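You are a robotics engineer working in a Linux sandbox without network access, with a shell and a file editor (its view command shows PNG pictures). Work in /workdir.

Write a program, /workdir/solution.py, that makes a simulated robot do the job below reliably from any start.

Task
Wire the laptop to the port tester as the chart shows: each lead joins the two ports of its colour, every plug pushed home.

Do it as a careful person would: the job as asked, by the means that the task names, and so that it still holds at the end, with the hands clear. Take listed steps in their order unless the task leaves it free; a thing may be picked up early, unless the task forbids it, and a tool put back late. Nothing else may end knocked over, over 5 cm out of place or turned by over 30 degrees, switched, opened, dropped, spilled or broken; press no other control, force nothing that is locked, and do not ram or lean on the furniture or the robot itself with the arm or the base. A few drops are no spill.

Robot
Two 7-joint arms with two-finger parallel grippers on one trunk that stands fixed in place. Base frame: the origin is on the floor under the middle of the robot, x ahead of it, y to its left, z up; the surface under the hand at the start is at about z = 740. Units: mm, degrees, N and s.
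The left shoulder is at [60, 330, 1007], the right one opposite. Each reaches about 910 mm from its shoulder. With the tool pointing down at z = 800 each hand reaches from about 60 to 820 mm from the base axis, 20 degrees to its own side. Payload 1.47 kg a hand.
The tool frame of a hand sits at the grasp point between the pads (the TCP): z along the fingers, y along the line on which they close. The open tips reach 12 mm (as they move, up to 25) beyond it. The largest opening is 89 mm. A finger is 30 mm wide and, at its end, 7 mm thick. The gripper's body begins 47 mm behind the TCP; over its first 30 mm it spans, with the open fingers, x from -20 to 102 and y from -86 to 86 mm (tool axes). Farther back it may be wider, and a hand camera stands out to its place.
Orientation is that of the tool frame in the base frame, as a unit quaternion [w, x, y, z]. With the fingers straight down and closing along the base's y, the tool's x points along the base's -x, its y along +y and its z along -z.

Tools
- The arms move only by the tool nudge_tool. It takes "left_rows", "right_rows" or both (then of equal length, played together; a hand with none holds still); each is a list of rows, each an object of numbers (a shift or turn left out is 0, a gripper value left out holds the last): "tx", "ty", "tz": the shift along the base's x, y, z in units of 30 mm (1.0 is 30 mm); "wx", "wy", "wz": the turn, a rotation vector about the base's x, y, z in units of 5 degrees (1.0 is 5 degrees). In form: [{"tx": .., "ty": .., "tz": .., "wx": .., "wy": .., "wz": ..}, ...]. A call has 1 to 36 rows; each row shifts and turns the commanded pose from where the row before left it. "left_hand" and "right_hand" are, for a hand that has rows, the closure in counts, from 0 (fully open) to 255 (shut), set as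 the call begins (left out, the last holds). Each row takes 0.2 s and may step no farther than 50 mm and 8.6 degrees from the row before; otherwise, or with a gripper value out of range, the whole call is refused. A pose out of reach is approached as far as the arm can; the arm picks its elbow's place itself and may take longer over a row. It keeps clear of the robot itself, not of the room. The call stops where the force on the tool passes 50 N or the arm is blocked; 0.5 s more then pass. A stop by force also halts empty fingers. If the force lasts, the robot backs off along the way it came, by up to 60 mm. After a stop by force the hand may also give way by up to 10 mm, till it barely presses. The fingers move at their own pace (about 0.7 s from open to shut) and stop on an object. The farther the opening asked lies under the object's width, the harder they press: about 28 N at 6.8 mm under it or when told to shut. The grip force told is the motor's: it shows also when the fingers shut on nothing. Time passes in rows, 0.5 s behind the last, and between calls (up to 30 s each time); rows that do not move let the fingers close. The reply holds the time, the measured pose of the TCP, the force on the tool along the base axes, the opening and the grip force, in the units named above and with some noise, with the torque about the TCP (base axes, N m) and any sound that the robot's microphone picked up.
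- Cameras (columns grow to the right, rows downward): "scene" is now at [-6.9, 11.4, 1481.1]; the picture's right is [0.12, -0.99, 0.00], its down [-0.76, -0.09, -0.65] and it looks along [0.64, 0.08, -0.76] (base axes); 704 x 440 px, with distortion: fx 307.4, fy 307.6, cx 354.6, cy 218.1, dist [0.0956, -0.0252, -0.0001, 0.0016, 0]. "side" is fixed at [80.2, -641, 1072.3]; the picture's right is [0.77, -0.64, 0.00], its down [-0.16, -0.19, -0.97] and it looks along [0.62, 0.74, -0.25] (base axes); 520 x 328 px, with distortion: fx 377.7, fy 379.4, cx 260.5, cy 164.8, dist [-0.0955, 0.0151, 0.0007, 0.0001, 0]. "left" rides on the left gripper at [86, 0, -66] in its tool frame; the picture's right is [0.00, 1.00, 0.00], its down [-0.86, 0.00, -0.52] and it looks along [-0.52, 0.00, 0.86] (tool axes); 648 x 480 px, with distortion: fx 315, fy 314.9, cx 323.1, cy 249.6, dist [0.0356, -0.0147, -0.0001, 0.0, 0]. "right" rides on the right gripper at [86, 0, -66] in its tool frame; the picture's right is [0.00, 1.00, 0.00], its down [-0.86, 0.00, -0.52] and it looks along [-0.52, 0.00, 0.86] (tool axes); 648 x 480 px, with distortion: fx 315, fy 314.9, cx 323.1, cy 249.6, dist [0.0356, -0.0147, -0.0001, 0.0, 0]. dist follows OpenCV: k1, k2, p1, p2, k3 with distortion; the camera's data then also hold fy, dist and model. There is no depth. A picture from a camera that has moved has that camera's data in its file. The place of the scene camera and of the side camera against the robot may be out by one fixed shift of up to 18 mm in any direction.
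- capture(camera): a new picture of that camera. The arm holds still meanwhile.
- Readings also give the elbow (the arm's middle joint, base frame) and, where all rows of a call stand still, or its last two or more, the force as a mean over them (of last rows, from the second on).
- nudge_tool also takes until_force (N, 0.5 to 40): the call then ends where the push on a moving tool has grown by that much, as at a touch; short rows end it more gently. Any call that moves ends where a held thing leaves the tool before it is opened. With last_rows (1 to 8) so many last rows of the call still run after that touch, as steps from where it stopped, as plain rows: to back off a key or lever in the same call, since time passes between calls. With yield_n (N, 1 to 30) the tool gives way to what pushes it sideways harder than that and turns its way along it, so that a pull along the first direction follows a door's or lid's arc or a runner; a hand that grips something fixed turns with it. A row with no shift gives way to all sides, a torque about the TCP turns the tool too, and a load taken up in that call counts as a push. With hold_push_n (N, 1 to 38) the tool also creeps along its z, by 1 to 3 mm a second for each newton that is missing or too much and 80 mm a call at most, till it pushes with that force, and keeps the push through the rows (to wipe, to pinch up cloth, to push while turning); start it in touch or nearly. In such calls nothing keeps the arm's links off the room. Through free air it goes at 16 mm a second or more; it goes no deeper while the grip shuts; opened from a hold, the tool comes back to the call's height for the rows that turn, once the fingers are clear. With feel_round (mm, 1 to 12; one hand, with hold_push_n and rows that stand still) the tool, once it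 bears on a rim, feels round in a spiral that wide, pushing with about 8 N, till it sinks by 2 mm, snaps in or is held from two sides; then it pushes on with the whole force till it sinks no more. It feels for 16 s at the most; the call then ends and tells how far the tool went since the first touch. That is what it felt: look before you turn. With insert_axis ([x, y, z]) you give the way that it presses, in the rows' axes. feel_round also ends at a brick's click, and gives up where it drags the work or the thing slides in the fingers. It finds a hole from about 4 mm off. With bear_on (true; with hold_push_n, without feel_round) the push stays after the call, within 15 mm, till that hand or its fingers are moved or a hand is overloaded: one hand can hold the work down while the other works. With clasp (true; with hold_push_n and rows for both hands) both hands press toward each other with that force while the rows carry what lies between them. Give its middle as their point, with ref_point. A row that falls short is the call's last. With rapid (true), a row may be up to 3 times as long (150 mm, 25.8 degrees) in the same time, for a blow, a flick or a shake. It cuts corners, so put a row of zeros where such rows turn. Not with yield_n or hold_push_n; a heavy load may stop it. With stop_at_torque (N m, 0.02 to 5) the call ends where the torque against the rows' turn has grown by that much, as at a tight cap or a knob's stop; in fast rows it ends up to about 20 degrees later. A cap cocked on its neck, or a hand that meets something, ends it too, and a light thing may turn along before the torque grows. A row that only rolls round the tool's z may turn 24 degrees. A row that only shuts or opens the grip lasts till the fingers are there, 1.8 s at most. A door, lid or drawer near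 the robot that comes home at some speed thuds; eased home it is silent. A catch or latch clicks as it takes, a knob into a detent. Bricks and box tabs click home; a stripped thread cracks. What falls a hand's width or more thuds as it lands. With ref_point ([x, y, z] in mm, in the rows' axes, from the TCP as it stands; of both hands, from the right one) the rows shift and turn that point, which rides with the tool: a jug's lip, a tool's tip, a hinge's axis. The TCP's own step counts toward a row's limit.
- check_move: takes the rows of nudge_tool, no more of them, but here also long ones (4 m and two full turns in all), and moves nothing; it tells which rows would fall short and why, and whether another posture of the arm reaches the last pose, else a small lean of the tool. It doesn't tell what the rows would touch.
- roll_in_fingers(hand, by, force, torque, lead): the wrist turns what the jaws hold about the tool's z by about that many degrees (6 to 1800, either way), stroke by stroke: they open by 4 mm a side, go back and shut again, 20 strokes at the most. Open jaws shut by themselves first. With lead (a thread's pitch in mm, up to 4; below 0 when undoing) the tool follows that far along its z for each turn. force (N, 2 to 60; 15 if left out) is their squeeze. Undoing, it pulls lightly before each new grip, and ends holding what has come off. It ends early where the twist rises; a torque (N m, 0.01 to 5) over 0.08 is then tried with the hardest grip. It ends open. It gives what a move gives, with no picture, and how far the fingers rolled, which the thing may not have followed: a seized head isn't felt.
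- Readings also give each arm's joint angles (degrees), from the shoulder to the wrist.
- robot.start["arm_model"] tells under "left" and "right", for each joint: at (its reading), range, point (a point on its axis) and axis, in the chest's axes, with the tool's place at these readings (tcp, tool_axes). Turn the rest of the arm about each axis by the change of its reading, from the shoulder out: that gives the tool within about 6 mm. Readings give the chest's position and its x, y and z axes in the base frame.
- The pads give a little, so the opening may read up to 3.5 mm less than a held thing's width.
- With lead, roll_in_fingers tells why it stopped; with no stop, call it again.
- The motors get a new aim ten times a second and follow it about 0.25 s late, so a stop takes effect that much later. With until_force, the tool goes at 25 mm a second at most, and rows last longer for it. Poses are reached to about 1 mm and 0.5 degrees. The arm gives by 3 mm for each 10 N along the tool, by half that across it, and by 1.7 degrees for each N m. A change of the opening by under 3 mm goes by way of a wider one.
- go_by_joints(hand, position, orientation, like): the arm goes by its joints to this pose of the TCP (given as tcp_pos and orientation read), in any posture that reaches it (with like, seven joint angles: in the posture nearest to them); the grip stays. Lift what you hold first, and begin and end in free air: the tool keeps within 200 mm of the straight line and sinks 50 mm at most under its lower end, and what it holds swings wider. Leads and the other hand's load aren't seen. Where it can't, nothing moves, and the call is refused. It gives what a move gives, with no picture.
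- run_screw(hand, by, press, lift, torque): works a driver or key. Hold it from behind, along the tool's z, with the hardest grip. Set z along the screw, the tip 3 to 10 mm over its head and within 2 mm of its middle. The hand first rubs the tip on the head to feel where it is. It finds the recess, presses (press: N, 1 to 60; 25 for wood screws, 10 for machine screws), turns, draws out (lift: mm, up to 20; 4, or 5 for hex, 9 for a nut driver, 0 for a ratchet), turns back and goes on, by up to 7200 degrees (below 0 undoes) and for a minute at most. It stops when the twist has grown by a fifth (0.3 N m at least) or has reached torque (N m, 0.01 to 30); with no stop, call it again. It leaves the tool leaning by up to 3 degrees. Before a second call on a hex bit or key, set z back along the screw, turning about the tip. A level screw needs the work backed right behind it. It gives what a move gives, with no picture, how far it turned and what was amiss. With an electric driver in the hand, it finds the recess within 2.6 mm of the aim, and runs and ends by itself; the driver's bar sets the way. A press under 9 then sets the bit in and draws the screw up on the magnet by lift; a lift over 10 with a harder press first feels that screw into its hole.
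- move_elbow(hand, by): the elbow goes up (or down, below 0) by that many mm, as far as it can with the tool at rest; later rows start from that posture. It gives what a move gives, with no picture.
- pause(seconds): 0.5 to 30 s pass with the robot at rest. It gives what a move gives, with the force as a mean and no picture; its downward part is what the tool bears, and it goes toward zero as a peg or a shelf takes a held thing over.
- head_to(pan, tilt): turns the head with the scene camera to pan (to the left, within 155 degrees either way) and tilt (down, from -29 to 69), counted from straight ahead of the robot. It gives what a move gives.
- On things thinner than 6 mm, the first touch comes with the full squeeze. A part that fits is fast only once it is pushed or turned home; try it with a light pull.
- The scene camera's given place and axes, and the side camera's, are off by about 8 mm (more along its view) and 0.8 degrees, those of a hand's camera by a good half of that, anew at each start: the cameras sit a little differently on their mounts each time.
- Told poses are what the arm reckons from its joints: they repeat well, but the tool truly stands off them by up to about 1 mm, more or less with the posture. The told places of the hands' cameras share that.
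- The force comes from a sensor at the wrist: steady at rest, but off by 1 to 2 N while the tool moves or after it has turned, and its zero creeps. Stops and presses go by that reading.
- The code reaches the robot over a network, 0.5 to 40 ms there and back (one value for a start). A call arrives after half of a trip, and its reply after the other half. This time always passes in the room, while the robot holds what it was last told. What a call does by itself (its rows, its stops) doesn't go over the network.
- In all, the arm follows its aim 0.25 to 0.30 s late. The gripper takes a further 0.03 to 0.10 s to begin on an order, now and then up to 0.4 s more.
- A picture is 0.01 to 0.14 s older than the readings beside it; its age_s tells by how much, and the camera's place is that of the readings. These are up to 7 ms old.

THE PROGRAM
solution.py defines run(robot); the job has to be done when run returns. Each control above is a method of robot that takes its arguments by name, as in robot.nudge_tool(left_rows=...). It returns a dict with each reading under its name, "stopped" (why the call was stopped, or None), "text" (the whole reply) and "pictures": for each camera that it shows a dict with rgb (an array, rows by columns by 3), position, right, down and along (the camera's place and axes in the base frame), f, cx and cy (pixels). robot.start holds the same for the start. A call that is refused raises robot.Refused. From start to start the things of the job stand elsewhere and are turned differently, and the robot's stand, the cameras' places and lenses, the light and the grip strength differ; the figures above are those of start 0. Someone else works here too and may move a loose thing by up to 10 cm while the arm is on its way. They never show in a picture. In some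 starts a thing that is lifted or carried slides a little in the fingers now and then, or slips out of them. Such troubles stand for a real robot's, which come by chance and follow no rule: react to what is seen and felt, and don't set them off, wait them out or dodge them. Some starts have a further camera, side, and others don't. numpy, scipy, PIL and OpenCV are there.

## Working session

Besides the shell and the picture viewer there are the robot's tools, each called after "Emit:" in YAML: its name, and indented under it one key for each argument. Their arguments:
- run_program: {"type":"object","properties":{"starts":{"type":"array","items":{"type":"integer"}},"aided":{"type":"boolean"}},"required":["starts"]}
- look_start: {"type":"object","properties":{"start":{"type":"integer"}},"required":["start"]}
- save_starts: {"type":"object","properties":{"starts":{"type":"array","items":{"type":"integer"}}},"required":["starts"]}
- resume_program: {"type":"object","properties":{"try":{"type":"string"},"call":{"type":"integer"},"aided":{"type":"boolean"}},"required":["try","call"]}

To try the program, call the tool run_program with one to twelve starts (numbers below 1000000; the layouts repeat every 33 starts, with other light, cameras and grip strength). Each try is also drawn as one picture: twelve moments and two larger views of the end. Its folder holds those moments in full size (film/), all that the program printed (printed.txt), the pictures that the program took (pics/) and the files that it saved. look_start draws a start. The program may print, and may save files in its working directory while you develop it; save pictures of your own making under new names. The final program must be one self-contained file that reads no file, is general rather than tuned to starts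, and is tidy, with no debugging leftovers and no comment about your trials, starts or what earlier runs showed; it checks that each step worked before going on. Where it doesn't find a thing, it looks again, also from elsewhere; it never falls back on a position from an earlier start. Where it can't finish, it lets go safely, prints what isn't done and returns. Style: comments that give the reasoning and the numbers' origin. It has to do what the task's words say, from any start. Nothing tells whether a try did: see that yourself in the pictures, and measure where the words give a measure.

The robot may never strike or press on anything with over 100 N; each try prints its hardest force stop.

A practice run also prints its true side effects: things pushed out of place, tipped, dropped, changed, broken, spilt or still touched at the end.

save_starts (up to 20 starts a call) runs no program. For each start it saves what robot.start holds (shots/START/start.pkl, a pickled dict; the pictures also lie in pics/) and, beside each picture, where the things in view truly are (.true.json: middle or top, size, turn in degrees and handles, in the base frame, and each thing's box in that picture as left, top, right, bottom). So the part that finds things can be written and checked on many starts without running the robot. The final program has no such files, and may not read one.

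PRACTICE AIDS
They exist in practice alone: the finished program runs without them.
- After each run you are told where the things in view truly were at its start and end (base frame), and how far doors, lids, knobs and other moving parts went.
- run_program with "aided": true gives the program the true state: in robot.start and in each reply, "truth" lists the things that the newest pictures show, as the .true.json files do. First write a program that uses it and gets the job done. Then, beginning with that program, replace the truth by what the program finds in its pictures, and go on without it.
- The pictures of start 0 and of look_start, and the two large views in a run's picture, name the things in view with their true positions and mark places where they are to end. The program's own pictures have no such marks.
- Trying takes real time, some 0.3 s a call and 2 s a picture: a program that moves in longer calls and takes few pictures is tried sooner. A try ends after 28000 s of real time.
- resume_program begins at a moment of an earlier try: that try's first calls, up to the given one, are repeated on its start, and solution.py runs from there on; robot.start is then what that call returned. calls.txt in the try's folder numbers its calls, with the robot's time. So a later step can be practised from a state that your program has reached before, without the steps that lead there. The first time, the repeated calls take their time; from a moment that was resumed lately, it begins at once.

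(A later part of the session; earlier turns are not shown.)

```bash
cd /workdir && cat src/g_job.py
```

```text
# ----------------------------------------------------------------------------------------------
# The job
# ----------------------------------------------------------------------------------------------

# A lead hangs from a level plug in an arc: the TCP is then 312 mm over the free tip and 50 mm ahead of it.
HANG = 312.0
HANG_BACK = 50.0
# From a plugged-in end to the laid-out tip: the lead's 305 mm, less what its bend and its drop take up.
LAY_SPAN = {"tester": 270.0, "laptop": 280.0}
OVER_LOOPS = 135.0  # TCP height at which the fingertips pass 18 mm over the laptop, and over all loops
# Places of each hand, to its own side of the rig, from which the table is surveyed: x, y, heading.
LOOKOUTS = ((-30, 230, 180), (50, 256, 90), (-40, 170, 30), (-30, 430, 180))
ROUNDS = 50         # of looking and acting: one for each of the 14 plugs, the rest for handovers and mishaps


class Setback(Exception):
    """A step didn't work out; the table has to be looked at again."""


def rolls(colour):
    """Whether a plug is about as high as it is wide, so that its cable's spring can roll it along."""
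    return KINDS[colour].width - KINDS[colour].height < 3


def neighbours(colour, finished):
    """To which sides of a tester port finished leads run by, half a pitch off and 40 mm higher."""
    offsets = [port_y("laptop", other) - port_y("tester", colour) for other in finished]
    return [np.sign(offset) for offset in offsets if abs(offset) < PITCH]


def spans(lead, colour):
    """Whether the tester port of that colour lies between the two ports of a lead."""
    y = port_y("tester", colour)
    return (port_y("tester", lead) - y) * (port_y("laptop", lead) - y) < 0


def sits_well(held):
    """Whether a plug in the fingers can go home: shoulder free, and no more askew than can be made up for.

    The hand can lean by -4 to 20 degrees at a port, and a plug rights itself by 12 more as it goes in.
    """
    return held is not None and -32 < held.rise < 16 and held.along(held.kind.length / 2)[0] > FINGER_HALF


class Job:
    """Wires one lead after the other, choosing each step anew from what the cameras show.

    Choices are made by cost: a handover counts 5, a grasp that is likely to fail about 30.
    """

    def __init__(self, robot):
        self.body = Body(robot)
        self.arms = self.body.arms
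        self.rig = self.table = None
        self.home = set()       # (row, colour) of the plugs that are in their ports
        self.doubtful = {}      # those of them that may not be right home, with the mm that they stand out
        self.misses = []        # holds that have been tried without getting their plug in
        self.crossings = set()  # (upper, lower) of loose leads
        self.twisted = {}       # for each lead, whether its loop crosses itself or will have to

    # ---- Getting ready ----

    def park(self, arm):
        """Out to its own side, clear of the other arm and of its pictures."""
        place = np.array([400.0, arm.side * 560.0, 1020.0])
        if np.linalg.norm(arm.aim - place) > 10:
            arm.go((place, arm.side * 160.0), step=48)

    def make_room(self, arm):
        self.park(self.arms[arm is self.arms[0]])

    def find_rig(self):
        """The rig's rough pose, anywhere in the arms' reach. The hands turn to look round if need be."""
        for arm in self.arms:
            arm.unwind(np.array([470.0, arm.side * 230.0, 1000.0]), arm.side * 15.0)
        for heading in (15.0, 50.0, 90.0):
            found = []
            for arm in self.arms:
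                arm.go((arm.aim, arm.side * heading))
                view = arm.look()
                view = View(view.picture, arm.place, arm.opening, arm.mount, colour_cast(view, 0.0))
                found.append(search_rig(view, np.arange(500, 760, 4.0), np.arange(-450, 450, 4.0), np.arange(-12, 12.1, 3)))
            rig, count = max(found, key=lambda pair: pair[1])
            note("rig", rig.origin, [c for _, c in found])
            if count > 6:  # more than any one row of patches can give
                return rig
        raise Setback("the tester is not to be seen")

    def measure_rig(self, arm, rig):
        """Calibrate an arm's camera on the rig, and find the rig as that arm reckons. True if the fit is good."""
        self.make_room(arm)
        y = arm.side * np.clip(arm.side * rig.origin[1] + 20, -80, 150) - rig.origin[1]
        # Turning the hand through 180 degrees tells an offset of the camera from one of the rig.
        poses = ((-35, 70, 5), (10, 125, 5), (-50, 170, 15), (-30, 150, 70), (-20, 150, 125), (-20, 150, 180))
        views = []
        for x, z, heading in poses if abs(arm.heading) < 90 else poses[::-1]:
            arm.go((rig.at((x, y, z)), arm.side * heading), opening=22, rest=2)
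            views.append(arm.look())
        arm.cast = np.median([colour_cast(view, rig.origin[1]) for view in views], 0)
        views = [View(view.picture, view.tcp, arm.opening, np.zeros(6), arm.cast) for view in views]
        # No turn about the vertical tells the camera's height, so the fingers feel for the table.
        arm.go((rig.at((-110, y, z)), arm.heading), (rig.at((-110, y, FINGER_REACH + 16)), arm.side * max(abs(arm.heading), 30)))
        arm.shift(-22 * UP, step=1, until_force=3)
        if abs(arm.place[2] - FINGER_REACH - TABLE_Z) < 2.5:  # else they have met a lead
            rig.origin[2] = arm.place[2] - FINGER_REACH
        arm.shift(150 * UP)
        arm.mount, arm.rig, agreed = calibrate(views, rig)
        note("share", agreed, arm.cast)
        return agreed > 0.6

    def get_ready(self):
        rig = self.find_rig()
        for arm in self.arms:
            for _ in range(3):
                if self.measure_rig(arm, rig):
                    break
                arm.mount = np.zeros(6)
                rig = self.find_rig()
            else:
                raise Setback("the tester's ports can't be measured")
        self.rig = Rig(*np.mean([(*arm.rig.origin, arm.rig.heading) for arm in self.arms], 0))
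        self.twisted = {colour: self.lean_for(self.looper(colour), self.rows(colour)[1], colour) is None for colour in KINDS}

    # ---- Choosing the next step ----

    def rows(self, colour):
        """The rows in the order in which a lead goes into them.

        A lead that rolls goes into the laptop first: that is 80 mm farther from the table's edge,
        so the free plug stays on the table even if the cable springs straight.
        """
        order = ("laptop", "tester") if rolls(colour) else ("tester", "laptop")
        return sorted(order, key=lambda row: (row, colour) not in self.home)

    def next_row(self, colour):
        return next((row for row in self.rows(colour) if (row, colour) not in self.home), None)

    def loose(self, colour):
        return not any((row, colour) in self.home for row in ROWS)

    def lean_for(self, arm, row, colour):
        """The least lean with which an arm reaches a port; None if it takes over 12 degrees.

        The plug has to be picked up with that lean, and more would lift the pads off its sides.
        """
        place = hold_on(seated(self.rig, row, colour), 0).place + FINGER_REACH * UP
        return next((lean for lean in (-4, 0, 4, 8, 12) if arm.slack(place, lean) > 10), None)

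    def looper(self, colour):
        """The arm that turns the second plug round by the side on which its port lies.

        Each wrist can make that half turn one way only. The other way leaves a twisted loop,
        which hangs close before the tester ports that it spans.
        """
        first, second = self.rows(colour)
        return self.arms[port_y(second, colour) < port_y(first, colour)]

    def takers(self, row, colour):
        """The arms that may put that plug in."""
        arms = [arm for arm in self.arms if self.lean_for(arm, row, colour) is not None]
        blocks = row == self.rows(colour)[1] and any(spans(colour, c) and ("tester", c) not in self.home for c in KINDS)
        return [self.looper(colour)] if blocks and self.looper(colour) in arms else arms

    def survey(self, lookouts):
        """Map the table from so many of the LOOKOUTS of each hand."""
        x, y, _ = self.rig.origin
        self.table = Table(self.rig, self.home, (x - STRIP - 60, x + (330 if lookouts > 1 else 120)), (y - 560, y + 620))
        for x, y, heading in reversed(LOOKOUTS[:lookouts]):
            routes = {}
            for arm in self.arms:
                place = arm.within(self.rig.at((x, arm.side * y, 260)))
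                if abs(arm.read("joint angles")[2]) > 45:  # the elbow has drifted out to the side
                    arm.unwind(arm.within(np.r_[arm.aim[:2], place[2]], 30), arm.bearable(arm.heading, arm.aim, 140))
                routes[arm] = arm.route([(place, arm.side * heading)])
            self.body.play(routes, opening=0, rest=1)
            for arm in self.arms:
                view = arm.look()
                self.table.add(view)
                for colour in filter(self.next_row, KINDS):
                    self.table.spot_plugs(view, colour)
        note("survey", *["%s(%.0f,%.0f,h%.0f q%.2f c%.2f)" % (p.colour, *p.middle[:2], p.heading, p.quality, p.crowding[GRIP]) for p in self.table.plugs])
        if lookouts > 1:
            self.crossings = self.table.crossings()

    def fits(self, arm, hold, gap=3.0):
        """Whether the arm gets to a hold with the hand gap mm clear of the rig, and a like margin in its joints."""
        opening = (hold.plug.kind.width if hold.plug else 6) + 8
        return (arm.reaches(hold.place, hold.heading, 2 + 2 * gap, 166 - 2 * gap)
                and hand_fits(arm.rig, self.home, hold.place, hold.heading, opening, gap))

    def order_costs(self):
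        """For each loose lead: the trouble of the best order that begins with it."""
        loose, costs = list(filter(self.loose, KINDS)), {}
        for order in permutations(loose):
            finished, cost = [colour for colour in KINDS if colour not in loose], 0.0
            for index, colour in enumerate(order):
                # Leads beside its port, twisted loops before it, leads that lie on it, loops to lay it over.
                cost += 2 * len(neighbours(colour, finished)) ** 2
                cost += 25 * sum(self.twisted[lead] and spans(lead, colour) for lead in finished) ** 2
                cost += 8 * sum((upper, colour) in self.crossings for upper in order[index + 1:])
                cost += 3 * sum(rolls(colour) and not rolls(lead) for lead in finished)
                finished.append(colour)
            if order:
                costs[order[0]] = min(cost, costs.get(order[0], cost))
        return {colour: cost - min(costs.values()) for colour, cost in costs.items()}

    def dearer(self, holds):
        """Holds in the order of their cost. Each miss adds 3 to all holds of its lead, and 30 to those like it."""
        def extra(hold):
            return sum(3 + 27 * (bool(miss.plug) == bool(hold.plug) and np.linalg.norm((miss.place - hold.place)[:2]) < 25)
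                       for miss in self.misses if miss.colour == hold.colour)

        return sorted((hold._replace(cost=hold.cost + extra(hold)) for hold in holds), key=lambda hold: hold.cost)

    def options(self, colour, order):
        """(cost, arm, hold) for the ways to go on with a lead."""
        row = self.next_row(colour)
        holds = self.table.plug_holds(colour) + self.table.cable_holds(colour)
        if not self.loose(colour):
            # If the free end lies badly or is hidden, the other plug can be drawn and the lead laid out anew.
            first = self.rows(colour)[0]
            holds.append(hold_on(seated(self.rig, first, colour), 0, cost=50)._replace(port=first))
        holds = self.dearer(holds)
        for arm in self.arms:
            hold = next((h for h in holds if (arm in self.takers(h.port, colour) if h.port else self.fits(arm, h))), None)
            if hold is None:
                continue
            cost = hold.cost - 0.001 * arm.slack(hold.place)
            target = hold.port or row
            cost += 0.1 * max(self.lean_for(arm, target, colour), 0) if arm in self.takers(target, colour) else 5
            if self.loose(colour) or hold.port:
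                laying = self.lay_spot(arm, colour)[-1]
                cost += min(0.1 * laying + 0.003 * laying ** 2, 30)
            else:
                cost += 3 * (arm is not self.looper(colour))
            if self.loose(colour):
                # A begun lead comes before a loose one, and one that lies before the ports before others.
                cost += 80 + order[colour] - 25 * self.table.among_loops(hold.place, KINDS)
                cost += 0.1 * self.hang_spot(arm, hold)[1] * any((upper, colour) in self.crossings for upper in order)
            yield cost, arm, hold

    def choose(self):
        """The arm and the hold for the next step; both None if there is none."""
        order = self.order_costs()
        options = [option for colour in filter(self.next_row, KINDS) for option in self.options(colour, order)]
        note("options", *["%s/%s/%s %.1f" % (h.colour, a.name[0], "u" if h.port else "p" if h.plug else "c", c) for c, a, h in options], order)
        return min(options, key=lambda option: option[0], default=(None, None, None))[1:]

    # ---- Picking up and setting down ----

    def look_twice(self, arm, hold):
        """Two views of a hold, 90 mm apart. The hand stays 55 mm ahead, so that its shadow misses it."""
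        height = max(self.rig.origin[2] + OVER_LOOPS, hold.place[2] + 105)
        over = np.r_[(hold.place + 55 * toward(hold.heading))[:2], height]
        aside = 45 * toward(hold.heading + 90)
        aside *= np.copysign(1.0, aside @ (over - arm.shoulder))
        outer = arm.within(over + aside)
        views = []
        for place in sorted((outer, arm.within(outer - 2 * aside)), key=lambda p: np.linalg.norm(p - arm.aim)):
            arm.go((place, arm.bearable(arm.wound(hold.heading, hold.place), place)), opening=25, rest=1)
            views.append(arm.look())
        return views

    def close_look(self, arm, hold):
        """The hold as it is now, measured from close by. If it has moved much, the hand follows and looks again."""
        for _ in range(3):
            views = self.look_twice(arm, hold)
            near = Table(arm.rig, self.home, *[(c - 130, c + 130) for c in hold.place[:2]])
            if hold.plug:
                near.locate_plugs(views, hold.colour)
                holds = near.plug_holds(hold.colour)
            else:
                # This map has only a part of the lead, so the survey's sense of the heading is kept.
                near.add(views[0])
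                holds = [h._replace(heading=hold.heading + (h.heading - hold.heading + 90) % 180 - 90)
                         for h in self.dearer(near.cable_holds(hold.colour)) if h.cost < hold.cost + 25]
                holds = list(filter(None, (raise_hold(views, h) for h in holds)))
< truncated lines 278-390 >
... UP, heading, lean), step=20)
        arm.shift(-12 * UP, step=2, until_force=3)
        self.let_go(arm, 25.0 if on_side else 10.0)

    # ---- Laying a lead out, so that its second plug comes to lie well ----

    def lay_spot(self, arm, colour):
        """Where the free tip is to lie: that place, the hand's heading there, the lead's heading, the cost."""
        table, (first, second) = self.table, self.rows(colour)
        anchor = np.r_[anchor_of(self.rig, {(first, colour)}, colour)[:2], table.z]
        runs = np.arange(-89.0, 90.0, 2.0)
        tips = anchor - LAY_SPAN[first] * toward(runs)
        headings = arm.bearable(runs, tips + 80 * toward(runs), 145)
        # Plugging in drags the free plug 20 mm along, and the cable's spring moves it outward, a round one most.
        rests = tips + 20 * toward(runs) - (20 if rolls(colour) else 8) * self.rig.axes[:, 0]
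        room = table.room(colour)
        free = np.min([table.read(room, rests + back * toward(runs + 12 * np.sign(runs))) + 0.3 * max(back - 45, 0)
                       for back in range(0, 121, 15)], 0)
        # Room for the fingers, no bend so sharp that a plug rolls off, away from the edge, in reach while it hangs.
        cost = 2 * np.maximum(42 - free, 0) + 0.05 * abs(headings - runs) + rolls(colour) * np.maximum(abs(runs) - 52, 0)
        cost += 0.02 * np.maximum((85 if rolls(colour) else 110) - table.read(table.inward, rests), 0) ** 1.8
        cost += 3 * np.maximum(-arm.slack(tips + HANG_BACK * toward(headings) + HANG * UP), 0)
        # The bent cable leaves the free plug turned by 1.45 times the run's angle; an arm has to take it so.
        grips = rests + 25 * toward(runs)
        takes = {a: (a in self.takers(second, colour)) & a.reaches(grips, 180 + 1.45 * runs, 25, 152) for a in self.arms}
        cost += 30 * ~np.any(list(takes.values()), 0) + 10 * ~takes[self.looper(colour)] + 40 * table.among_loops(grips)
        best = cost.argmin()
        return tips[best], headings[best], runs[best], cost[best]

    def hang_spot(self, arm, hold):
        """Where the hand lifts a loose lead to, and by how much that falls short of the best place.

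        A lead that lies across it or is twisted round it comes along and slides off below the hand,
        up to its own length away. So the place is beside the rig, 300 mm in from the table's edge.
        From among the loops a lead goes straight up instead, so that it doesn't rake through them.
        """
        y = self.rig.local(hold.place - 120 * toward(hold.heading))[1]
        if hold.port or self.table.among_loops(hold.place):
            top = self.rig.at((-60, self.rig.local(hold.place)[1], HANG + 20))
        else:
            top = self.rig.at((300 - STRIP, np.copysign(np.clip(abs(y), 235, 400), y), HANG + 20)) + HANG_BACK * toward(hold.heading)
        return arm.within(top), np.linalg.norm(arm.within(top) - top)

    def lay_out(self, arm, row, hold):
        """Lift a lead till it hangs free, and trail it toward its port. Gives where its free tip lies."""
        tip, heading, run, cost = self.lay_spot(arm, hold.colour)
        top, _ = self.hang_spot(arm, hold)
        note("lay", cost, tip, heading, run)
        stops = (arm.within(arm.aim + 50 * UP, 3), top, arm.within(top + 70 * UP))
        self.carry(arm, *[(place, arm.bearable(arm.heading, place, 160)) for place in stops], step=20, ramp=4)

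        def hand(along, height):
            return arm.within(tip + along * toward(run) + HANG_BACK * toward(heading) + height * UP, 3)

        # The stiff cable lags behind the hand and creeps back in about two seconds: ten still rows.
        self.carry(arm, (hand(-20, HANG + 70), heading), ramp=4, rest=10)
        # The tip touches down with the hand already on its way, so the plug tips over backward and lies upright.
        self.carry(arm, (hand(-20, HANG + 10), heading), (hand(90, HANG - 27), heading), (hand(170, HANG - 97), 0.7 * heading),
                   self.way_in(arm, row, hold.colour), step=22)
        return tip

    # ---- Plugging in ----

    def plugged(self, arm, row, colour):
        """The TCP's place and the hand's lean with the held plug home."""
        lean = np.clip(-arm.held.rise, self.lean_for(arm, row, colour), 20)
        tip = seated(arm.rig, row, colour).tip
        return tip - tool_axes(arm.rig.heading, lean) @ FLIP @ arm.held.tip, lean

    def way_in(self, arm, row, colour):
        """The stop from which the hand comes down before a port: at the tester, to the side of a lead that runs by."""
        aside = -12 * sum(neighbours(colour, [c for r, c in self.home if r == "laptop"])) * (row == "tester")
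        place = arm.rig.at((ROW_MIDDLE[row][0] - 55, port_y(row, colour) + aside, OVER_LOOPS - (13 if row == "tester" else 5)))
        return place, arm.rig.heading, self.plugged(arm, row, colour)[1]

    def bring(self, arm, row, colour):
        """Carry the held plug to 32 mm before its seat."""
        rig, stops = arm.rig, []
        goal, _ = self.plugged(arm, row, colour)
        above, heading, lean = self.way_in(arm, row, colour)
        anchor = anchor_of(rig, self.home, colour)
        if anchor is not None:
            # The second plug rises with its cable slack, and turns round before the ports to make the loop.
            out = (arm.aim - anchor)[:2]
            lifted = np.r_[anchor[:2] + out * min(1.0, 0.75 * CABLE / np.linalg.norm(out)), rig.origin[2] + OVER_LOOPS]
            via = rig.at((-70, rig.local((anchor + goal) / 2)[1], OVER_LOOPS + 10))
            if row == "tester":
                via = rig.at((-100, port_y(row, colour) + 30 * self.looper(colour).side, OVER_LOOPS + 10))
            stops = [(arm.aim + 20 * UP, arm.heading), (arm.within(lifted), arm.heading), (arm.within(via), 0.4 * arm.heading)]
        stops += [(place, heading, lean) for place in (above, np.r_[above[:2], goal[2] + 4], goal - 32 * rig.axes[:, 0])]
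        self.carry(arm, *stops, rest=1, step=30)

    def check_grip(self, arm):
        """Look between the fingers; if the plug has slid or tilted by more than the picture's scatter, give its new seat."""
        seen, shift = plug_in_hand(arm.look(), arm.held)
        note("inhand", shift, seen.rise - arm.held.rise, seen.quality, arm.held.pose)
        return seen if seen.quality > 0.5 and (abs(shift) > 1.3 or abs(seen.rise - arm.held.rise) > 7) else arm.held

    def press(self, arm):
        """Push along the port. True once the plug is heard to snap in.

        The first push stays under the 24 N at which a round plug slides in the fingers.
        """
        for force, step in ((17, 1.5), (30, 1.0)):
            arm.shift(20 * arm.rig.axes[:, 0], step=step, until_force=force)
            if "snap" in self.body.told or not arm.holding:
                break
            note("JAM", force, arm.rig.local(arm.place)[0])
        return "snap" in self.body.told

    def enter(self, arm, goal, tip):
        """From just before the port: go straight in, and if the nose meets the rim, feel round. True if home."""
        ahead = arm.rig.axes[:, 0]
        for feel in (False, True):
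            if feel:
                arm.shift(goal - (tip + 1) * ahead - arm.aim, step=3)
                arm.shift(np.zeros(3), rest=2, hold_push_n=20, feel_round=4, insert_axis=list(map(float, ahead)))
            else:
                arm.shift((tip + 10) * ahead, step=1.5, until_force=6)
            note("contact", "-", "-", "short", (goal - arm.place) @ ahead, "tip", tip, "off", arm.place - goal)
            entered = arm.holding and (goal - arm.place) @ ahead < tip - 2.5
            if "snap" in self.body.told or entered and self.press(arm):
                note("pushed", "-", "-", "short", (goal - arm.place) @ ahead, True, "off", arm.place - goal)
                return True
            if not arm.holding:
                break
        return False

    def insert(self, arm, row, colour):
        """Plug in. If the seat that the picture gave doesn't work, the second go is with the seat as grasped."""
        tip, ahead, grasped = KINDS[colour].tip, arm.rig.axes[:, 0], arm.held
        for again in (False, True):
            arm.held = grasped if again and arm.held is not grasped else self.check_grip(arm)
            if not sits_well(arm.held):
                break
            goal, lean = self.plugged(arm, row, colour)
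            self.carry(arm, (goal - (tip + 4) * ahead, arm.rig.heading, lean))
            if self.enter(arm, goal, tip):
                self.leave_home(arm, row, colour)
                return
            note("NOSNAP")
            if not arm.holding:  # it may have stayed in the port, part of the way in
                self.home.add((row, colour))
                self.doubtful[row, colour] = 0.0
                raise Setback("lost at the port")
            arm.shift(arm.place - arm.aim - 0.5 * ahead)
            self.carry(arm, (goal - 32 * ahead, arm.rig.heading, lean), step=10)
        raise Setback("it doesn't go in")

    def leave_home(self, arm, row, colour):
        """Take the push off before the fingers open, or the arm would spring ahead."""
        self.home.add((row, colour))
        self.doubtful.pop((row, colour), None)
        arm.shift(arm.place - arm.aim - 0.5 * arm.rig.axes[:, 0])
        self.let_go(arm, 7.0)

    def grasp_in_port(self, arm, row, colour):
        plug = seated(arm.rig, row, colour)
        plug = Plug(colour, (*plug.along(-self.doubtful.get((row, colour), 0.0)), *plug.pose[3:]))
        self.grasp(arm, hold_on(plug, 0)._replace(port=row), max(self.lean_for(arm, row, colour), 0))

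    def unplug(self, arm, row, colour):
        """Draw a plug straight out, with no more force than it takes to put it in."""
        self.grasp_in_port(arm, row, colour)
        if not arm.shift(-25 * arm.rig.axes[:, 0], step=1.5, until_force=17) or not arm.holding:
            arm.width = None
            self.doubtful[row, colour] = 0.0
            raise Setback("it doesn't come out")
        self.home.remove((row, colour))
        self.doubtful.pop((row, colour), None)

    def attempt(self, arm, hold):
        """Take a lead by that hold and plug it in, or else set it down better. True if a further plug is home."""
        colour = hold.colour
        note("JOB", arm.name, colour, hold.port or self.next_row(colour), "UNPLUG" if hold.port else "plug" if hold.plug else "CABLE")
        self.make_room(arm)
        if hold.port:
            self.unplug(arm, hold.port, colour)
        row, root = self.next_row(colour), self.table.root(colour)
        takes = arm in self.takers(row, colour)
        if not hold.port:
            hold = self.close_look(arm, hold)
            self.grasp(arm, hold, max(self.lean_for(arm, row, colour), 0) if takes and hold.plug else 0.0)
        try:
            if takes and sits_well(arm.held):
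                if self.loose(colour):
                    root = self.lay_out(arm, row, hold)
                else:
                    self.twisted[colour] = arm is not self.looper(colour)
                self.bring(arm, row, colour)
                self.insert(arm, row, colour)
                return not hold.port
        except Setback as setback:
            if not arm.holding:
                raise
            note("HELD", setback)
        self.set_down(arm, hold, root)
        return False

    # ---- Checking ----

    def inspect(self):
        """Look at all ports from three places. Plugs that are gone count as loose again, those that stand out as doubtful."""
        views = []
        for y in (95, 10, -75):
            place = self.rig.at((35, y, 180))
            arm = max(self.arms, key=lambda a: min(a.slack(place), 30) - 0.01 * np.linalg.norm(a.aim - place))
            self.make_room(arm)
            arm.go((arm.within(place), arm.bearable(arm.side * 5.0, place, 165)), opening=80, rest=1)
            views.append(arm.look())
        outs = {port: plug_in_port(views, seated(self.rig, *port)) for port in self.home}
        note("inspect", {port: out for port, out in outs.items() if out != 0})
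        self.home -= {port for port, out in outs.items() if out is None}
        self.doubtful = {port: outs[port] for port in self.home if outs[port] or port in self.doubtful}

    def push_home(self, row, colour):
        """Grip a doubtful plug where it is and push it till it snaps or won't go farther."""
        arm = max(self.arms, key=lambda a: a.slack(self.rig.port(row, colour)))
        note("JOB", arm.name, colour, row, "PUSH")
        self.make_room(arm)
        try:
            self.grasp_in_port(arm, row, colour)
            self.press(arm)
            self.leave_home(arm, row, colour)
        except Setback:
            self.let_go(arm, 7.0)

    def work(self):
        """Look, choose and act, till an inspection finds every plug home or nothing is left to try."""
        lookouts = 2
        for _ in range(ROUNDS):
            if self.doubtful or not any(map(self.next_row, KINDS)):
                self.inspect()
                settled = not self.doubtful
                for port in list(self.doubtful):
                    self.push_home(*port)
                if not any(map(self.next_row, KINDS)):
                    if settled:
                        return
                    continue
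            self.survey(lookouts)
            arm, hold = self.choose()
            if hold is None or hold.port:  # before giving up or undoing anything, look from all sides
                if lookouts < len(LOOKOUTS):
                    self.survey(len(LOOKOUTS))
                    arm, hold = self.choose()
                if hold is None:
                    break
            try:
                done, lookouts = self.attempt(arm, hold), 1
            except Setback as setback:
                note("SETBACK", setback)
                done, lookouts = False, 2
                self.give_up(arm)
            self.misses = [miss for miss in self.misses + [hold] if not (done and miss.colour == hold.colour)]
        self.inspect()

    def finish(self):
        """Clear the hands and say what isn't done."""
        for arm in self.arms:
            try:
                if arm.width is not None:
                    self.give_up(arm)
                self.park(arm)
            except self.body.robot.Refused as refusal:
                print(f"The {arm.name} hand can't be cleared: {refusal}")
        undone = [f"the {colour} plug {'may not be right home' if (row, colour) in self.home else 'is not'} in the {row}"
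                  for colour in KINDS for row in ROWS if (row, colour) not in self.home or (row, colour) in self.doubtful]
        print("Not done: " + "; ".join(undone) if undone else "All seven leads are wired, every plug home.")


def run(robot):
    job = Job(robot)
    try:
        job.get_ready()
        job.work()
    except (Setback, robot.Refused) as trouble:
        print("Stopped:", trouble)
    job.finish()
```

```bash
cd /workdir && sed -n 275,392p src/g_job.py
```

```text
                holds = [h._replace(heading=hold.heading + (h.heading - hold.heading + 90) % 180 - 90)
                         for h in self.dearer(near.cable_holds(hold.colour)) if h.cost < hold.cost + 25]
                holds = list(filter(None, (raise_hold(views, h) for h in holds)))
            holds.sort(key=lambda h: h.cost + 0.2 * np.linalg.norm(h.place - hold.place))
            former, hold = hold, next((h for gap in (3.0, 1.5) for h in holds if self.fits(arm, h, gap)), None)
            if hold is None:
                raise Setback("it is no longer where it was seen")
            note("close", hold.place - arm.rig.origin[2] * UP, hold.heading, hold.cost, *((hold.plug.pose, hold.plug.quality, hold.plug.crowding[GRIP]) if hold.plug else ()))
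            if np.linalg.norm(hold.place - former.place) < 25 and abs(wrap(hold.heading - former.heading)) < 25:
                break
        return hold

    def grasp(self, arm, hold, lean=0.0):
        """Take hold from above, with 4 mm to spare a side and the hand leaning so much against the plug."""
        plug, table = hold.plug, arm.rig.origin[2]
        width, height = (plug.kind.width, plug.kind.height) if plug else (4.0, 6.0)
        heading = arm.wound(hold.heading, hold.place)
        lean = np.clip(lean + (plug.rise if plug and abs(plug.rise) > 7 else 0.0), -35, 20)
        lowest = table + FINGER_HALF * abs(np.sin(np.radians(lean)))  # a leaning finger lands on its corner
        goal = np.r_[hold.place[:2], max(hold.place[2], lowest)] - FINGER_REACH * tool_axes(heading, lean)[:, 2]
        over = arm.within(np.r_[goal[:2], max(table + OVER_LOOPS - 10, goal[2] + 40)], 2, lean if hold.port else 0.0)
        if not arm.go((over, heading, lean), (goal + (height + 3) * UP, heading, lean), opening=max(width, 6) + 8, step=30):
            raise Setback("the hand doesn't get there")
        # The last bit goes by feel: where the thing lies on the table, right down to it and a hair back.
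        free = arm.shift(-(height + 3 + 4 * (hold.place[2] < lowest + 1.5)) * UP, step=1.5, until_force=3)
        early = arm.place[2] - goal[2]
        if not free:
            arm.shift((arm.place[2] + (0.7 if early < 1.5 else 1.5) - arm.aim[2]) * UP)
        note("touched", early)
        if early > height - 4:
            raise Setback("a finger has landed on something")
        arm.shut()
        if plug and arm.opening > width + 1.5 and early < 1.5:  # a cable beside it is caught too: grip above that
            arm.open(width + 8)
            arm.shift(4 * UP)
            arm.shut()
        note("grasp", hold.colour, "touched", early, "w", arm.opening, arm.read("grip_force"), arm.place[2] - FINGER_REACH - table, "lean", lean)
        if not 0.6 * min(width, height) < arm.opening < width + 2 or arm.read("grip_force") < 8:
            raise Setback("the fingers don't hold what they should")
        arm.width, arm.held = arm.opening, None
        if plug and abs(arm.opening - width) < 1.1:  # else it is on its side
            middle = (plug.middle - arm.place) @ arm.axes @ FLIP * (1, 0, 1)
            arm.held = Plug(plug.colour, (*middle, 0, plug.rise - lean, 0))

    def carry(self, arm, *stops, **options):
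        done = arm.go(*stops, **options)
        if not arm.holding:
            raise Setback("lost on the way")
        if not done:
            raise Setback("stopped on the way")

    def let_go(self, arm, wider=10.0):
        """Open a little and rise straight out from between the leads."""
        arm.open(arm.opening + wider)
        arm.width = arm.held = None
        above = np.r_[arm.aim[:2], max(arm.aim[2], self.rig.origin[2] + OVER_LOOPS + 15)]
        arm.go((arm.within(above, 3, arm.lean * toward(arm.heading)[0]), arm.heading, arm.lean))

    def give_up(self, arm):
        """Let go after a setback. What is still in the fingers is first lowered till it touches."""
        if arm.holding:
            arm.shift((self.rig.origin[2] + FINGER_REACH - arm.aim[2]) * UP, step=5, until_force=3)
        self.let_go(arm)

    def rest_spot(self, arm, hold, root, reach):
        """A free place and a heading for what the arm holds, within reach of root, from where it can go in next."""
        colour, table = hold.colour, self.table
        # How far the lead goes on beyond the fingers.
        tail = 30.0 if hold.plug else 80.0 if self.loose(colour) else np.clip(290 - reach, 60, 150)
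        places = table.places[::8, ::8].reshape(-1, 1, 3)
        bends = np.arange(-75.0, 76.0, 15.0)
        headings = arm.wound(heading_of(places - root) + bends, places)
        ends = places + (tail - 20) * toward(headings)
        # Room for the fingers and for the plug, away from the table's edge, from the ports and from the loops.
        room = table.room(colour)
        cost = 3 * np.maximum(30 - table.read(room, places), 0) + 3 * np.maximum(45 - table.read(room, ends), 0)
        cost += np.maximum(70 - np.minimum(table.read(table.inward, places), table.read(table.inward, ends)), 0) ** 1.3
        cost += 2 * np.maximum(self.rig.local(ends)[..., 0] + 50, 0) + 60 * (table.among_loops(places) | table.among_loops(ends))
        # A short move with little bending and a nearly straight cable, which then doesn't spring back.
        spare = reach - 8 - 0.25 * abs(bends) - np.linalg.norm(places - root, axis=2)
        cost += 0.1 * abs(np.linalg.norm((places - arm.aim)[..., :2], axis=2) - 60) + 0.1 * abs(bends)
        cost += 0.05 * abs(headings - arm.heading) + 0.3 * np.maximum(spare, 0) + 1000 * (spare < 0) * (not self.loose(colour))
        # Not where this lead has lain badly before.
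        cost += sum(15 * (np.linalg.norm(ends - miss.place, axis=2) < 80) for miss in self.misses if miss.colour == colour and miss.plug)
        # In reach of this arm, and of one that can plug it in.
        takers = self.takers(self.next_row(colour), colour)
        cost += 1000 * ~arm.reaches(places, headings, 15, 150) + 30 * ~np.any([a.reaches(ends, headings, 10, 150) for a in takers], 0)
        cost += 3 * np.maximum(40 - np.max([a.slack(ends + FINGER_REACH * UP) for a in takers], 0), 0)
        for i, j in zip(*np.unravel_index(np.argsort(cost, axis=None)[:300], cost.shape)):
            if hand_fits(self.rig, self.home, places[i, 0], headings[i, j], arm.width + 10):
                note("set down", places[i, 0], headings[i, j], cost[i, j], "reach", reach, "tail", tail)
                return places[i, 0], headings[i, j]
        raise Setback("there is no room to set it down")

    def set_down(self, arm, hold, root):
        """Lay what can't go in as it is held where it can be picked up better. root: where its cable comes from."""
        anchor = anchor_of(self.rig, self.home, hold.colour)
        if anchor is None:
            reach = np.linalg.norm((arm.aim - root)[:2])
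        else:
            reach = CABLE - 5 if hold.plug else np.linalg.norm(hold.place - anchor)
        spot, heading = self.rest_spot(arm, hold, root, reach)
        # A plug on its side is let go a little over the table, so that its cable can turn it flat.
        on_side = hold.plug and arm.width < hold.plug.kind.width - 1.1
        goal = spot + (FINGER_REACH + (25 if on_side else 2)) * UP
        stops = []
        for part, turned in ((0.1, 0.0), (0.5, 0.5), (1.0, 1.0)):
            place = np.r_[(arm.aim + part * (goal - arm.aim))[:2], self.table.z + OVER_LOOPS]
            if anchor is not None:  # keep the cable slack; it runs 22 mm under the TCP
                out = place - 22 * UP - anchor
                out[2] = min(out[2], 0.65 * (reach - 18))
                out[:2] *= min(1.0, np.sqrt((reach - 18) ** 2 - out[2] ** 2) / np.linalg.norm(out[:2]))
                place = anchor + 22 * UP + out
            stops.append((arm.within(place), arm.heading + turned * (heading - arm.heading)))
        lean = np.clip(-arm.held.rise, -25, 25) if arm.held else 0.0
        self.carry(arm, *stops, (goal + 12 * UP, heading, lean), step=20)
        arm.shift(-12 * UP, step=2, until_force=3)
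        self.let_go(arm, 25.0 if on_side else 10.0)
```

```bash
cd /workdir && cat src/a_head.py src/b_view.py src/c_rig.py
```

```text
"""Wire the laptop to the port tester: seven leads, each between the two ports of its colour.

Units: mm, degrees, N. A heading is a direction on the table, counted from the base's x to its y.
"""
from collections import namedtuple
from functools import lru_cache
from itertools import permutations

import cv2
import numpy as np
from scipy.ndimage import gaussian_filter1d, map_coordinates
from scipy.optimize import least_squares
from scipy.spatial.transform import Rotation

# ----------------------------------------------------------------------------------------------
# The parts. Sizes are measured in hand-camera pictures, hue and saturation after white balance.
# ----------------------------------------------------------------------------------------------

Kind = namedtuple("Kind", "hue sat length width height tip round")
KINDS = {
    "purple": Kind(272, 0.50, 28.0, 20.0, 11.0, 9.0, False),  # HDMI
    "yellow": Kind(48, 0.78, 28.0, 12.0, 12.0, 10.0, True),   # power barrel
    "white": Kind(None, 0.0, 28.0, 16.0, 10.0, 9.0, False),   # USB-A
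    "blue": Kind(221, 0.65, 28.0, 15.0, 13.0, 13.0, False),   # network
    "green": Kind(133, 0.58, 28.0, 10.5, 10.5, 12.0, True),   # audio jack
    "red": Kind(3, 0.72, 28.0, 16.0, 10.0, 9.0, False),       # USB-A
    "orange": Kind(24, 0.75, 28.0, 13.0, 8.0, 7.0, False),    # USB-C
}
RELIEF = 8.0     # the cone between a plug's body and its cable
CABLE = 260.0    # between the two cones
CABLE_Z = 3.0    # the middle of a cable that lies on the table

# The ports from left to right, as the chart shows them.
ROWS = {
    "tester": ("purple", "yellow", "white", "blue", "green", "red", "orange"),
    "laptop": ("yellow", "blue", "purple", "red", "white", "orange", "green"),
}
# The rig's frame: origin on the table under the tester's middle port, x into the ports, z up.
PITCH = 42.0
ROW_MIDDLE = {"tester": (0.0, 0.0, 26.0), "laptop": (80.0, 21.0, 66.0)}
TESTER_BOX = ((0.0, 300.0), (-155.0, 176.0), (0.0, 50.4))
LAPTOP_BOX = ((80.0, 300.0), (-144.0, 166.0), (50.4, 92.0))
STRIP = 215.0       # from the table's front edge to the tester
LOOP_REACH = 110.0  # how far the loop of a finished lead stands out before the tester

TABLE_Z = 740.0                          # from the robot's description; refined by touch
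CAMERA_AT = np.array([86.0, 0.0, -66.0])  # the hand camera in the tool frame, as described
CAMERA_AXES = np.array([[0.0, 1.0, 0.0], [-0.8559, 0.0, -0.5172], [-0.5172, 0.0, 0.8559]])
FINGER_REACH = 25.3                      # tips beyond the TCP at openings of 8 to 30 mm
FINGER_HALF = 15.0                       # half a finger's width
GRIP = -6.0                              # along a plug from its middle: its shoulder stands 5 mm proud
NOSE_GRIPS = (13.0, 19.0)                # by its front, good only for drawing it out of a corner
UP = np.array([0.0, 0.0, 1.0])
FLIP = np.diag([-1.0, 1.0, -1.0])  # between the tool frame and the hand frame (x ahead, z up)


def port_y(row, colour):
    return ROW_MIDDLE[row][1] + PITCH * (3 - ROWS[row].index(colour))


def turn(axis, degrees):
    return Rotation.from_euler(axis, degrees, degrees=True).as_matrix()


def toward(heading):
    angle = np.radians(heading)
    return np.stack([np.cos(angle), np.sin(angle), 0.0 * angle], -1)


def heading_of(vector):
    return np.degrees(np.arctan2(vector[..., 1], vector[..., 0]))


def wrap(degrees):
    return (degrees + 180.0) % 360.0 - 180.0


def tool_axes(heading, lean=0.0):
    """Fingers down, the camera behind them looking along heading; lean swings the tips ahead."""
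    return turn("z", heading) @ turn("y", -lean) @ FLIP


def corners(box):
    return np.array([(x, y, z) for x in box[0] for y in box[1] for z in box[2]], float)


def sample(image, uv):
    """A one-channel image at fractional (column, row) places."""
    return map_coordinates(image, [uv[..., 1], uv[..., 0]], order=1, mode="nearest")


def peak(values, index):
    """The place of the maximum near index, to a fraction of a step (by a parabola)."""
    if not 0 < index < len(values) - 1:
        return float(index)
    a, b, c = values[index - 1:index + 2]
    return index + float(np.clip(0.5 * (a - c) / min(a - 2 * b + c, -1e-9), -1, 1))


# ----------------------------------------------------------------------------------------------
# Pictures
# ----------------------------------------------------------------------------------------------

class View:
    """A hand camera's picture with its geometry, tied to the TCP as the arm reads it."""

    def __init__(self, picture, tcp, opening, mount, cast):
        self.picture = picture
        self.rgb = picture["rgb"].astype(np.float32) / np.float32(cast)
        self.focal = np.array([picture["f"], picture.get("fy", picture["f"])], float)
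        self.middle = np.array([picture["cx"], picture["cy"]], float)
        self.dist = np.array(picture.get("dist", np.zeros(5)), float)
        self.told_axes = np.array([picture["right"], picture["down"], picture["along"]], float)
        self.tcp, self.tool_axes = tcp, self.told_axes.T @ CAMERA_AXES
        self.told_place = tcp + self.tool_axes @ CAMERA_AT
        self.remount(mount)
        self.free = np.ones(self.rgb.shape[:2], np.uint8)
        self._mask_fingers(opening)
        self.hsv = cv2.split(cv2.cvtColor(cv2.GaussianBlur(self.rgb, (0, 0), 0.6), cv2.COLOR_RGB2HSV))
        self._likeness = {}

    def remount(self, mount):
        """Correct the told camera pose by a shift and a turn, both in the camera's own axes."""
        self.place = self.told_place + mount[:3] @ self.told_axes
        self.axes = Rotation.from_rotvec(mount[3:], degrees=True).as_matrix().T @ self.told_axes

    def _mask_fingers(self, opening):
        """A finger is 7 mm thick at its tip and widens in steps toward the linkage."""
        reach = np.interp(opening, (30, 54, 89), (FINGER_REACH, 22.2, 12.3))
        for side in (-1, 1):
            for thick, back in ((8, 0), (15, 18), (36, 42)):
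                box = ((-16, 16), (side * opening / 2, side * (opening / 2 + thick)), (-47, reach - back + 1))
                self.fill(self.free, self.tcp + corners(box) @ self.tool_axes.T, 0)

    def project(self, points):
        seen = (np.asarray(points, float) - self.place) @ self.axes.T
        depth = np.maximum(seen[..., 2], 1.0)
        x, y = seen[..., 0] / depth, seen[..., 1] / depth
        k1, k2, p1, p2, k3 = self.dist
        r2 = np.minimum(x * x + y * y, 2.6)  # the lens model folds back beyond the picture's corners
        radial = 1 + r2 * (k1 + r2 * (k2 + r2 * k3))
        bent = np.stack([x * radial + 2 * p1 * x * y + p2 * (r2 + 2 * x * x),
                         y * radial + 2 * p2 * x * y + p1 * (r2 + 2 * y * y)], -1)
        return np.clip(bent * self.focal + self.middle, -5000, 5000)

    def fill(self, mask, points, value):
        """Paint the outline of a convex body into mask."""
        cv2.fillConvexPoly(mask, cv2.convexHull(np.round(self.project(points)).astype(np.int32)), value)

    def shows(self, uv, mask=None):
        """Which places lie in the picture and are not behind a finger."""
        mask = self.free if mask is None else mask
        return map_coordinates(mask, [uv[..., 1], uv[..., 0]], order=0, mode="constant") > 0

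    def likeness(self, colour):
        """For each pixel, how much it looks like a lead of that colour: 0 to about 1."""
        if colour not in self._likeness:
            hue, sat, value = self.hsv
            kind = KINDS[colour]
            if kind.hue is None:
                # White is 1.2 to 1.5 times as bright as the grey table around it.
                grey = value * (1 - sat / 2)
                small = cv2.resize(np.clip(grey, 0, 255), None, fx=0.25, fy=0.25, interpolation=cv2.INTER_AREA)
                plain = cv2.resize(((sat < 0.15) & (grey > 60) & (self.free > 0)).astype(np.float32),
                                   small.shape[::-1], interpolation=cv2.INTER_AREA) > 0.95
                small = cv2.inpaint(small.astype(np.uint8), (~plain).astype(np.uint8), 3, cv2.INPAINT_TELEA)
                table = cv2.resize(cv2.medianBlur(small, 27).astype(np.float32), grey.shape[::-1])
                span = np.clip(0.7 * (255 - table), 12, np.maximum(0.33 * table, 12))
                like = np.clip((grey - table) / span, 0, 1.2) * np.clip((0.27 - sat) / 0.1, 0, 1)
            else:
                # Red, orange and yellow are only 21 to 24 degrees of hue apart; the others have room.
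                room = 11.0 if kind.hue < 60 else 26.0
                like = (np.clip((room - np.abs(wrap(hue - kind.hue))) / (0.3 * room), 0, 1)
                        * np.clip(sat / kind.sat, 0, 1.2) * np.clip((value * sat - 8) / 12, 0, 1))
                if colour == "yellow":
                    like *= np.clip((sat - 0.22) / 0.15, 0, 1)  # the floor has that hue, up to a saturation of 0.25
            self._likeness[colour] = like.astype(np.float32)
        return self._likeness[colour]


def colour_cast(view, y_middle):
    """The tint that a camera gives the grey table, taken from the strip before the rig."""
    x, y = np.meshgrid(np.arange(420.0, 600.0, 6.0), y_middle + np.arange(-300.0, 300.0, 6.0))
    uv = view.project(np.stack([x, y, np.full_like(x, TABLE_Z)], -1))
    uv = uv[view.shows(uv)].astype(int)
    if len(uv) < 100:
        return np.ones(3)
    colours = view.picture["rgb"][uv[:, 1], uv[:, 0]] + 1.0
    return np.median(colours / colours.mean(1, keepdims=True), 0)


# ----------------------------------------------------------------------------------------------
# The rig: the tester with the laptop clamped on top. Its coloured patches also calibrate the cameras.
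# ----------------------------------------------------------------------------------------------

Patch = namedtuple("Patch", "colour middle upright width height")
PATCHES = (
    [Patch(c, np.add(ROW_MIDDLE["tester"], (0, PITCH * (3 - i), 0)), True, 31.9, 32.0)
     for i, c in enumerate(ROWS["tester"])]
    + [Patch(c, np.add(ROW_MIDDLE["laptop"], (0, PITCH * (3 - i), 0)), True, 29.8, 23.5)
       for i, c in enumerate(ROWS["laptop"])]
    # The labels on the tester's top are printed a little closer together than the ports.
    + [Patch(c, np.array([13.55, 0.15 + 41.23 * (3 - i), 50.4]), False, 31.1, 17.6)
       for i, c in enumerate(ROWS["tester"])]
)


class Rig:
    def __init__(self, x, y, z, heading):
        self.origin = np.array([x, y, z], float)
        self.heading = float(heading)
        self.axes = turn("z", heading)

    def at(self, points):
        return self.origin + np.asarray(points, float) @ self.axes.T

    def local(self, points):
        return (np.asarray(points, float) - self.origin) @ self.axes

    def port(self, row, colour):
        return self.at(np.add(ROW_MIDDLE[row], (0, PITCH * (3 - ROWS[row].index(colour)), 0)))


def search_rig(view, xs, ys, headings):
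    """The rig pose among those given that puts most patches on their colour, and their number."""
    x, y, heading = (a.ravel() for a in np.meshgrid(xs, ys, headings))
    cos, sin = np.cos(np.radians(heading)), np.sin(np.radians(heading))
    score = np.zeros(len(x))
    for patch in PATCHES:
        if patch.colour != "white":
            px, py, pz = patch.middle
            uv = view.project(np.stack([x + cos * px - sin * py, y + sin * px + cos * py,
                                        np.full(len(x), TABLE_Z + pz)], -1))
            strong = cv2.GaussianBlur((view.likeness(patch.colour) > 0.6).astype(np.float32), (0, 0), 2.5)
            score += sample(strong, uv) * view.shows(uv)
    best = score.argmax()
    return Rig(x[best], y[best], TABLE_Z, heading[best]), score[best]


def patch_axes(rig, patch):
    """Across the patch, along its height and out of it."""
    x, y, z = rig.axes.T
    return (y, z, -x) if patch.upright else (y, x, z)


def rig_as_seen(view, rig):
    """The rig shifted and turned so that its patches lie best on their colours in this one view.

    The search starts 30 mm wide, for two cameras that sit off in opposite ways, and narrows twice.
    """
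    pose = np.r_[rig.origin, rig.heading]
    rim = [(a, b) for a in (-0.42, 0, 0.42) for b in (-0.42, 0, 0.42) if a or b]  # the port itself is dark
    for steps, count in (((6, 6, 6, 0), 5), ((3, 3, 3, 1.5), 3), ((1.2, 1.2, 1.2, 0.5), 2)):
        poses = pose + np.stack(np.meshgrid(*[np.unique(step * np.arange(-count, count + 1)) for step in steps]), -1).reshape(-1, 4)
        turns, score = Rotation.from_rotvec(np.outer(poses[:, 3], UP), degrees=True).as_matrix(), 0.0
        for patch in (patch for patch in PATCHES if patch.colour != "white"):
            across, along, _ = patch_axes(Rig(0, 0, 0, 0), patch)
            spots = np.array([patch.middle + a * patch.width * across + b * patch.height * along for a, b in rim])
            uv = view.project(poses[:, None, :3] + spots @ turns.transpose(0, 2, 1))
            score += (sample(cv2.GaussianBlur(view.likeness(patch.colour), (0, 0), 2), uv) * view.shows(uv)).mean(1)
        pose = poses[score.argmax()]
    return Rig(*pose)


def measure_patches(view, rig):
    """(place on the rig, pixel) for each patch whose four edges show where they should."""
    found = []
    step, margin = 0.25, 4.0
    for patch in PATCHES:
        across, along, out = patch_axes(rig, patch)
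        middle = rig.at(patch.middle)
        if (view.place - middle) @ out < 0.35 * np.linalg.norm(view.place - middle):
            continue
        a = np.arange(-patch.width / 2 - margin, patch.width / 2 + margin, step)
        b = np.arange(-patch.height / 2 - margin, patch.height / 2 + margin, step)
        uv = view.project(middle + a[None, :, None] * across + b[:, None, None] * along)
        if not view.shows(uv[::4, ::4]).all():
            continue
        flat = cv2.remap(view.rgb, uv.astype(np.float32), None, cv2.INTER_CUBIC)
        offsets = []
        for profile, places, size in ((flat[abs(b) < 0.35 * patch.height].mean(0), a, patch.width),
                                      (flat[:, abs(a) < 0.35 * patch.width].mean(1), b, patch.height)):
            slope = np.linalg.norm(gaussian_filter1d(profile, 1.5, axis=0, order=1), axis=1)
            low, high = (places[0] + step * peak(slope, np.argmax(slope * (abs(places - end) < margin - 0.5)))
                         for end in (-size / 2, size / 2))
            if abs(high - low - size) < 1.1:
                offsets.append((low + high) / 2)
        if len(offsets) == 2:
            found.append((patch.middle, view.project(middle + offsets[0] * across + offsets[1] * along)))
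    return found


def calibrate(views, rig):
    """Fit the camera's seat on the hand and the rig's pose to views taken from several sides.

    Gives the mount, the rig and the share of the measured patches that agree with them.
    """
    state = np.r_[np.zeros(6), rig.origin, rig.heading]
    table = rig.origin[2]
    spread = np.array([5.0, 5.0, 5.0, 0.6, 0.6, 0.6])  # how far a hand camera is said to sit off

    def misfit(state):
        errors = [0.3 * state[:6] / spread, [10 * (state[8] - table)]]
        for view, found in zip(views, seen):
            view.remount(state[:6])
            if found:
                places, pixels = map(np.array, zip(*found))
                errors.append((view.project(Rig(*state[6:]).at(places)) - pixels).ravel())
        return np.concatenate(errors)

    for rough in (True, False, False):
        rig = Rig(*state[6:])
        seen = [measure_patches(view, rig_as_seen(view, rig) if rough else rig) for view in views]
        state = least_squares(misfit, state, loss="soft_l1" if rough else "cauchy", f_scale=0.5).x
        errors = misfit(state)[7:].reshape(-1, 2)
    good = np.linalg.norm(errors, axis=1) < 1.0
    note("calib", [len(f) for f in seen], np.median(abs(errors)), state)
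    return state[:6], Rig(*state[6:]), good.sum() / max(len(good), 25)
```

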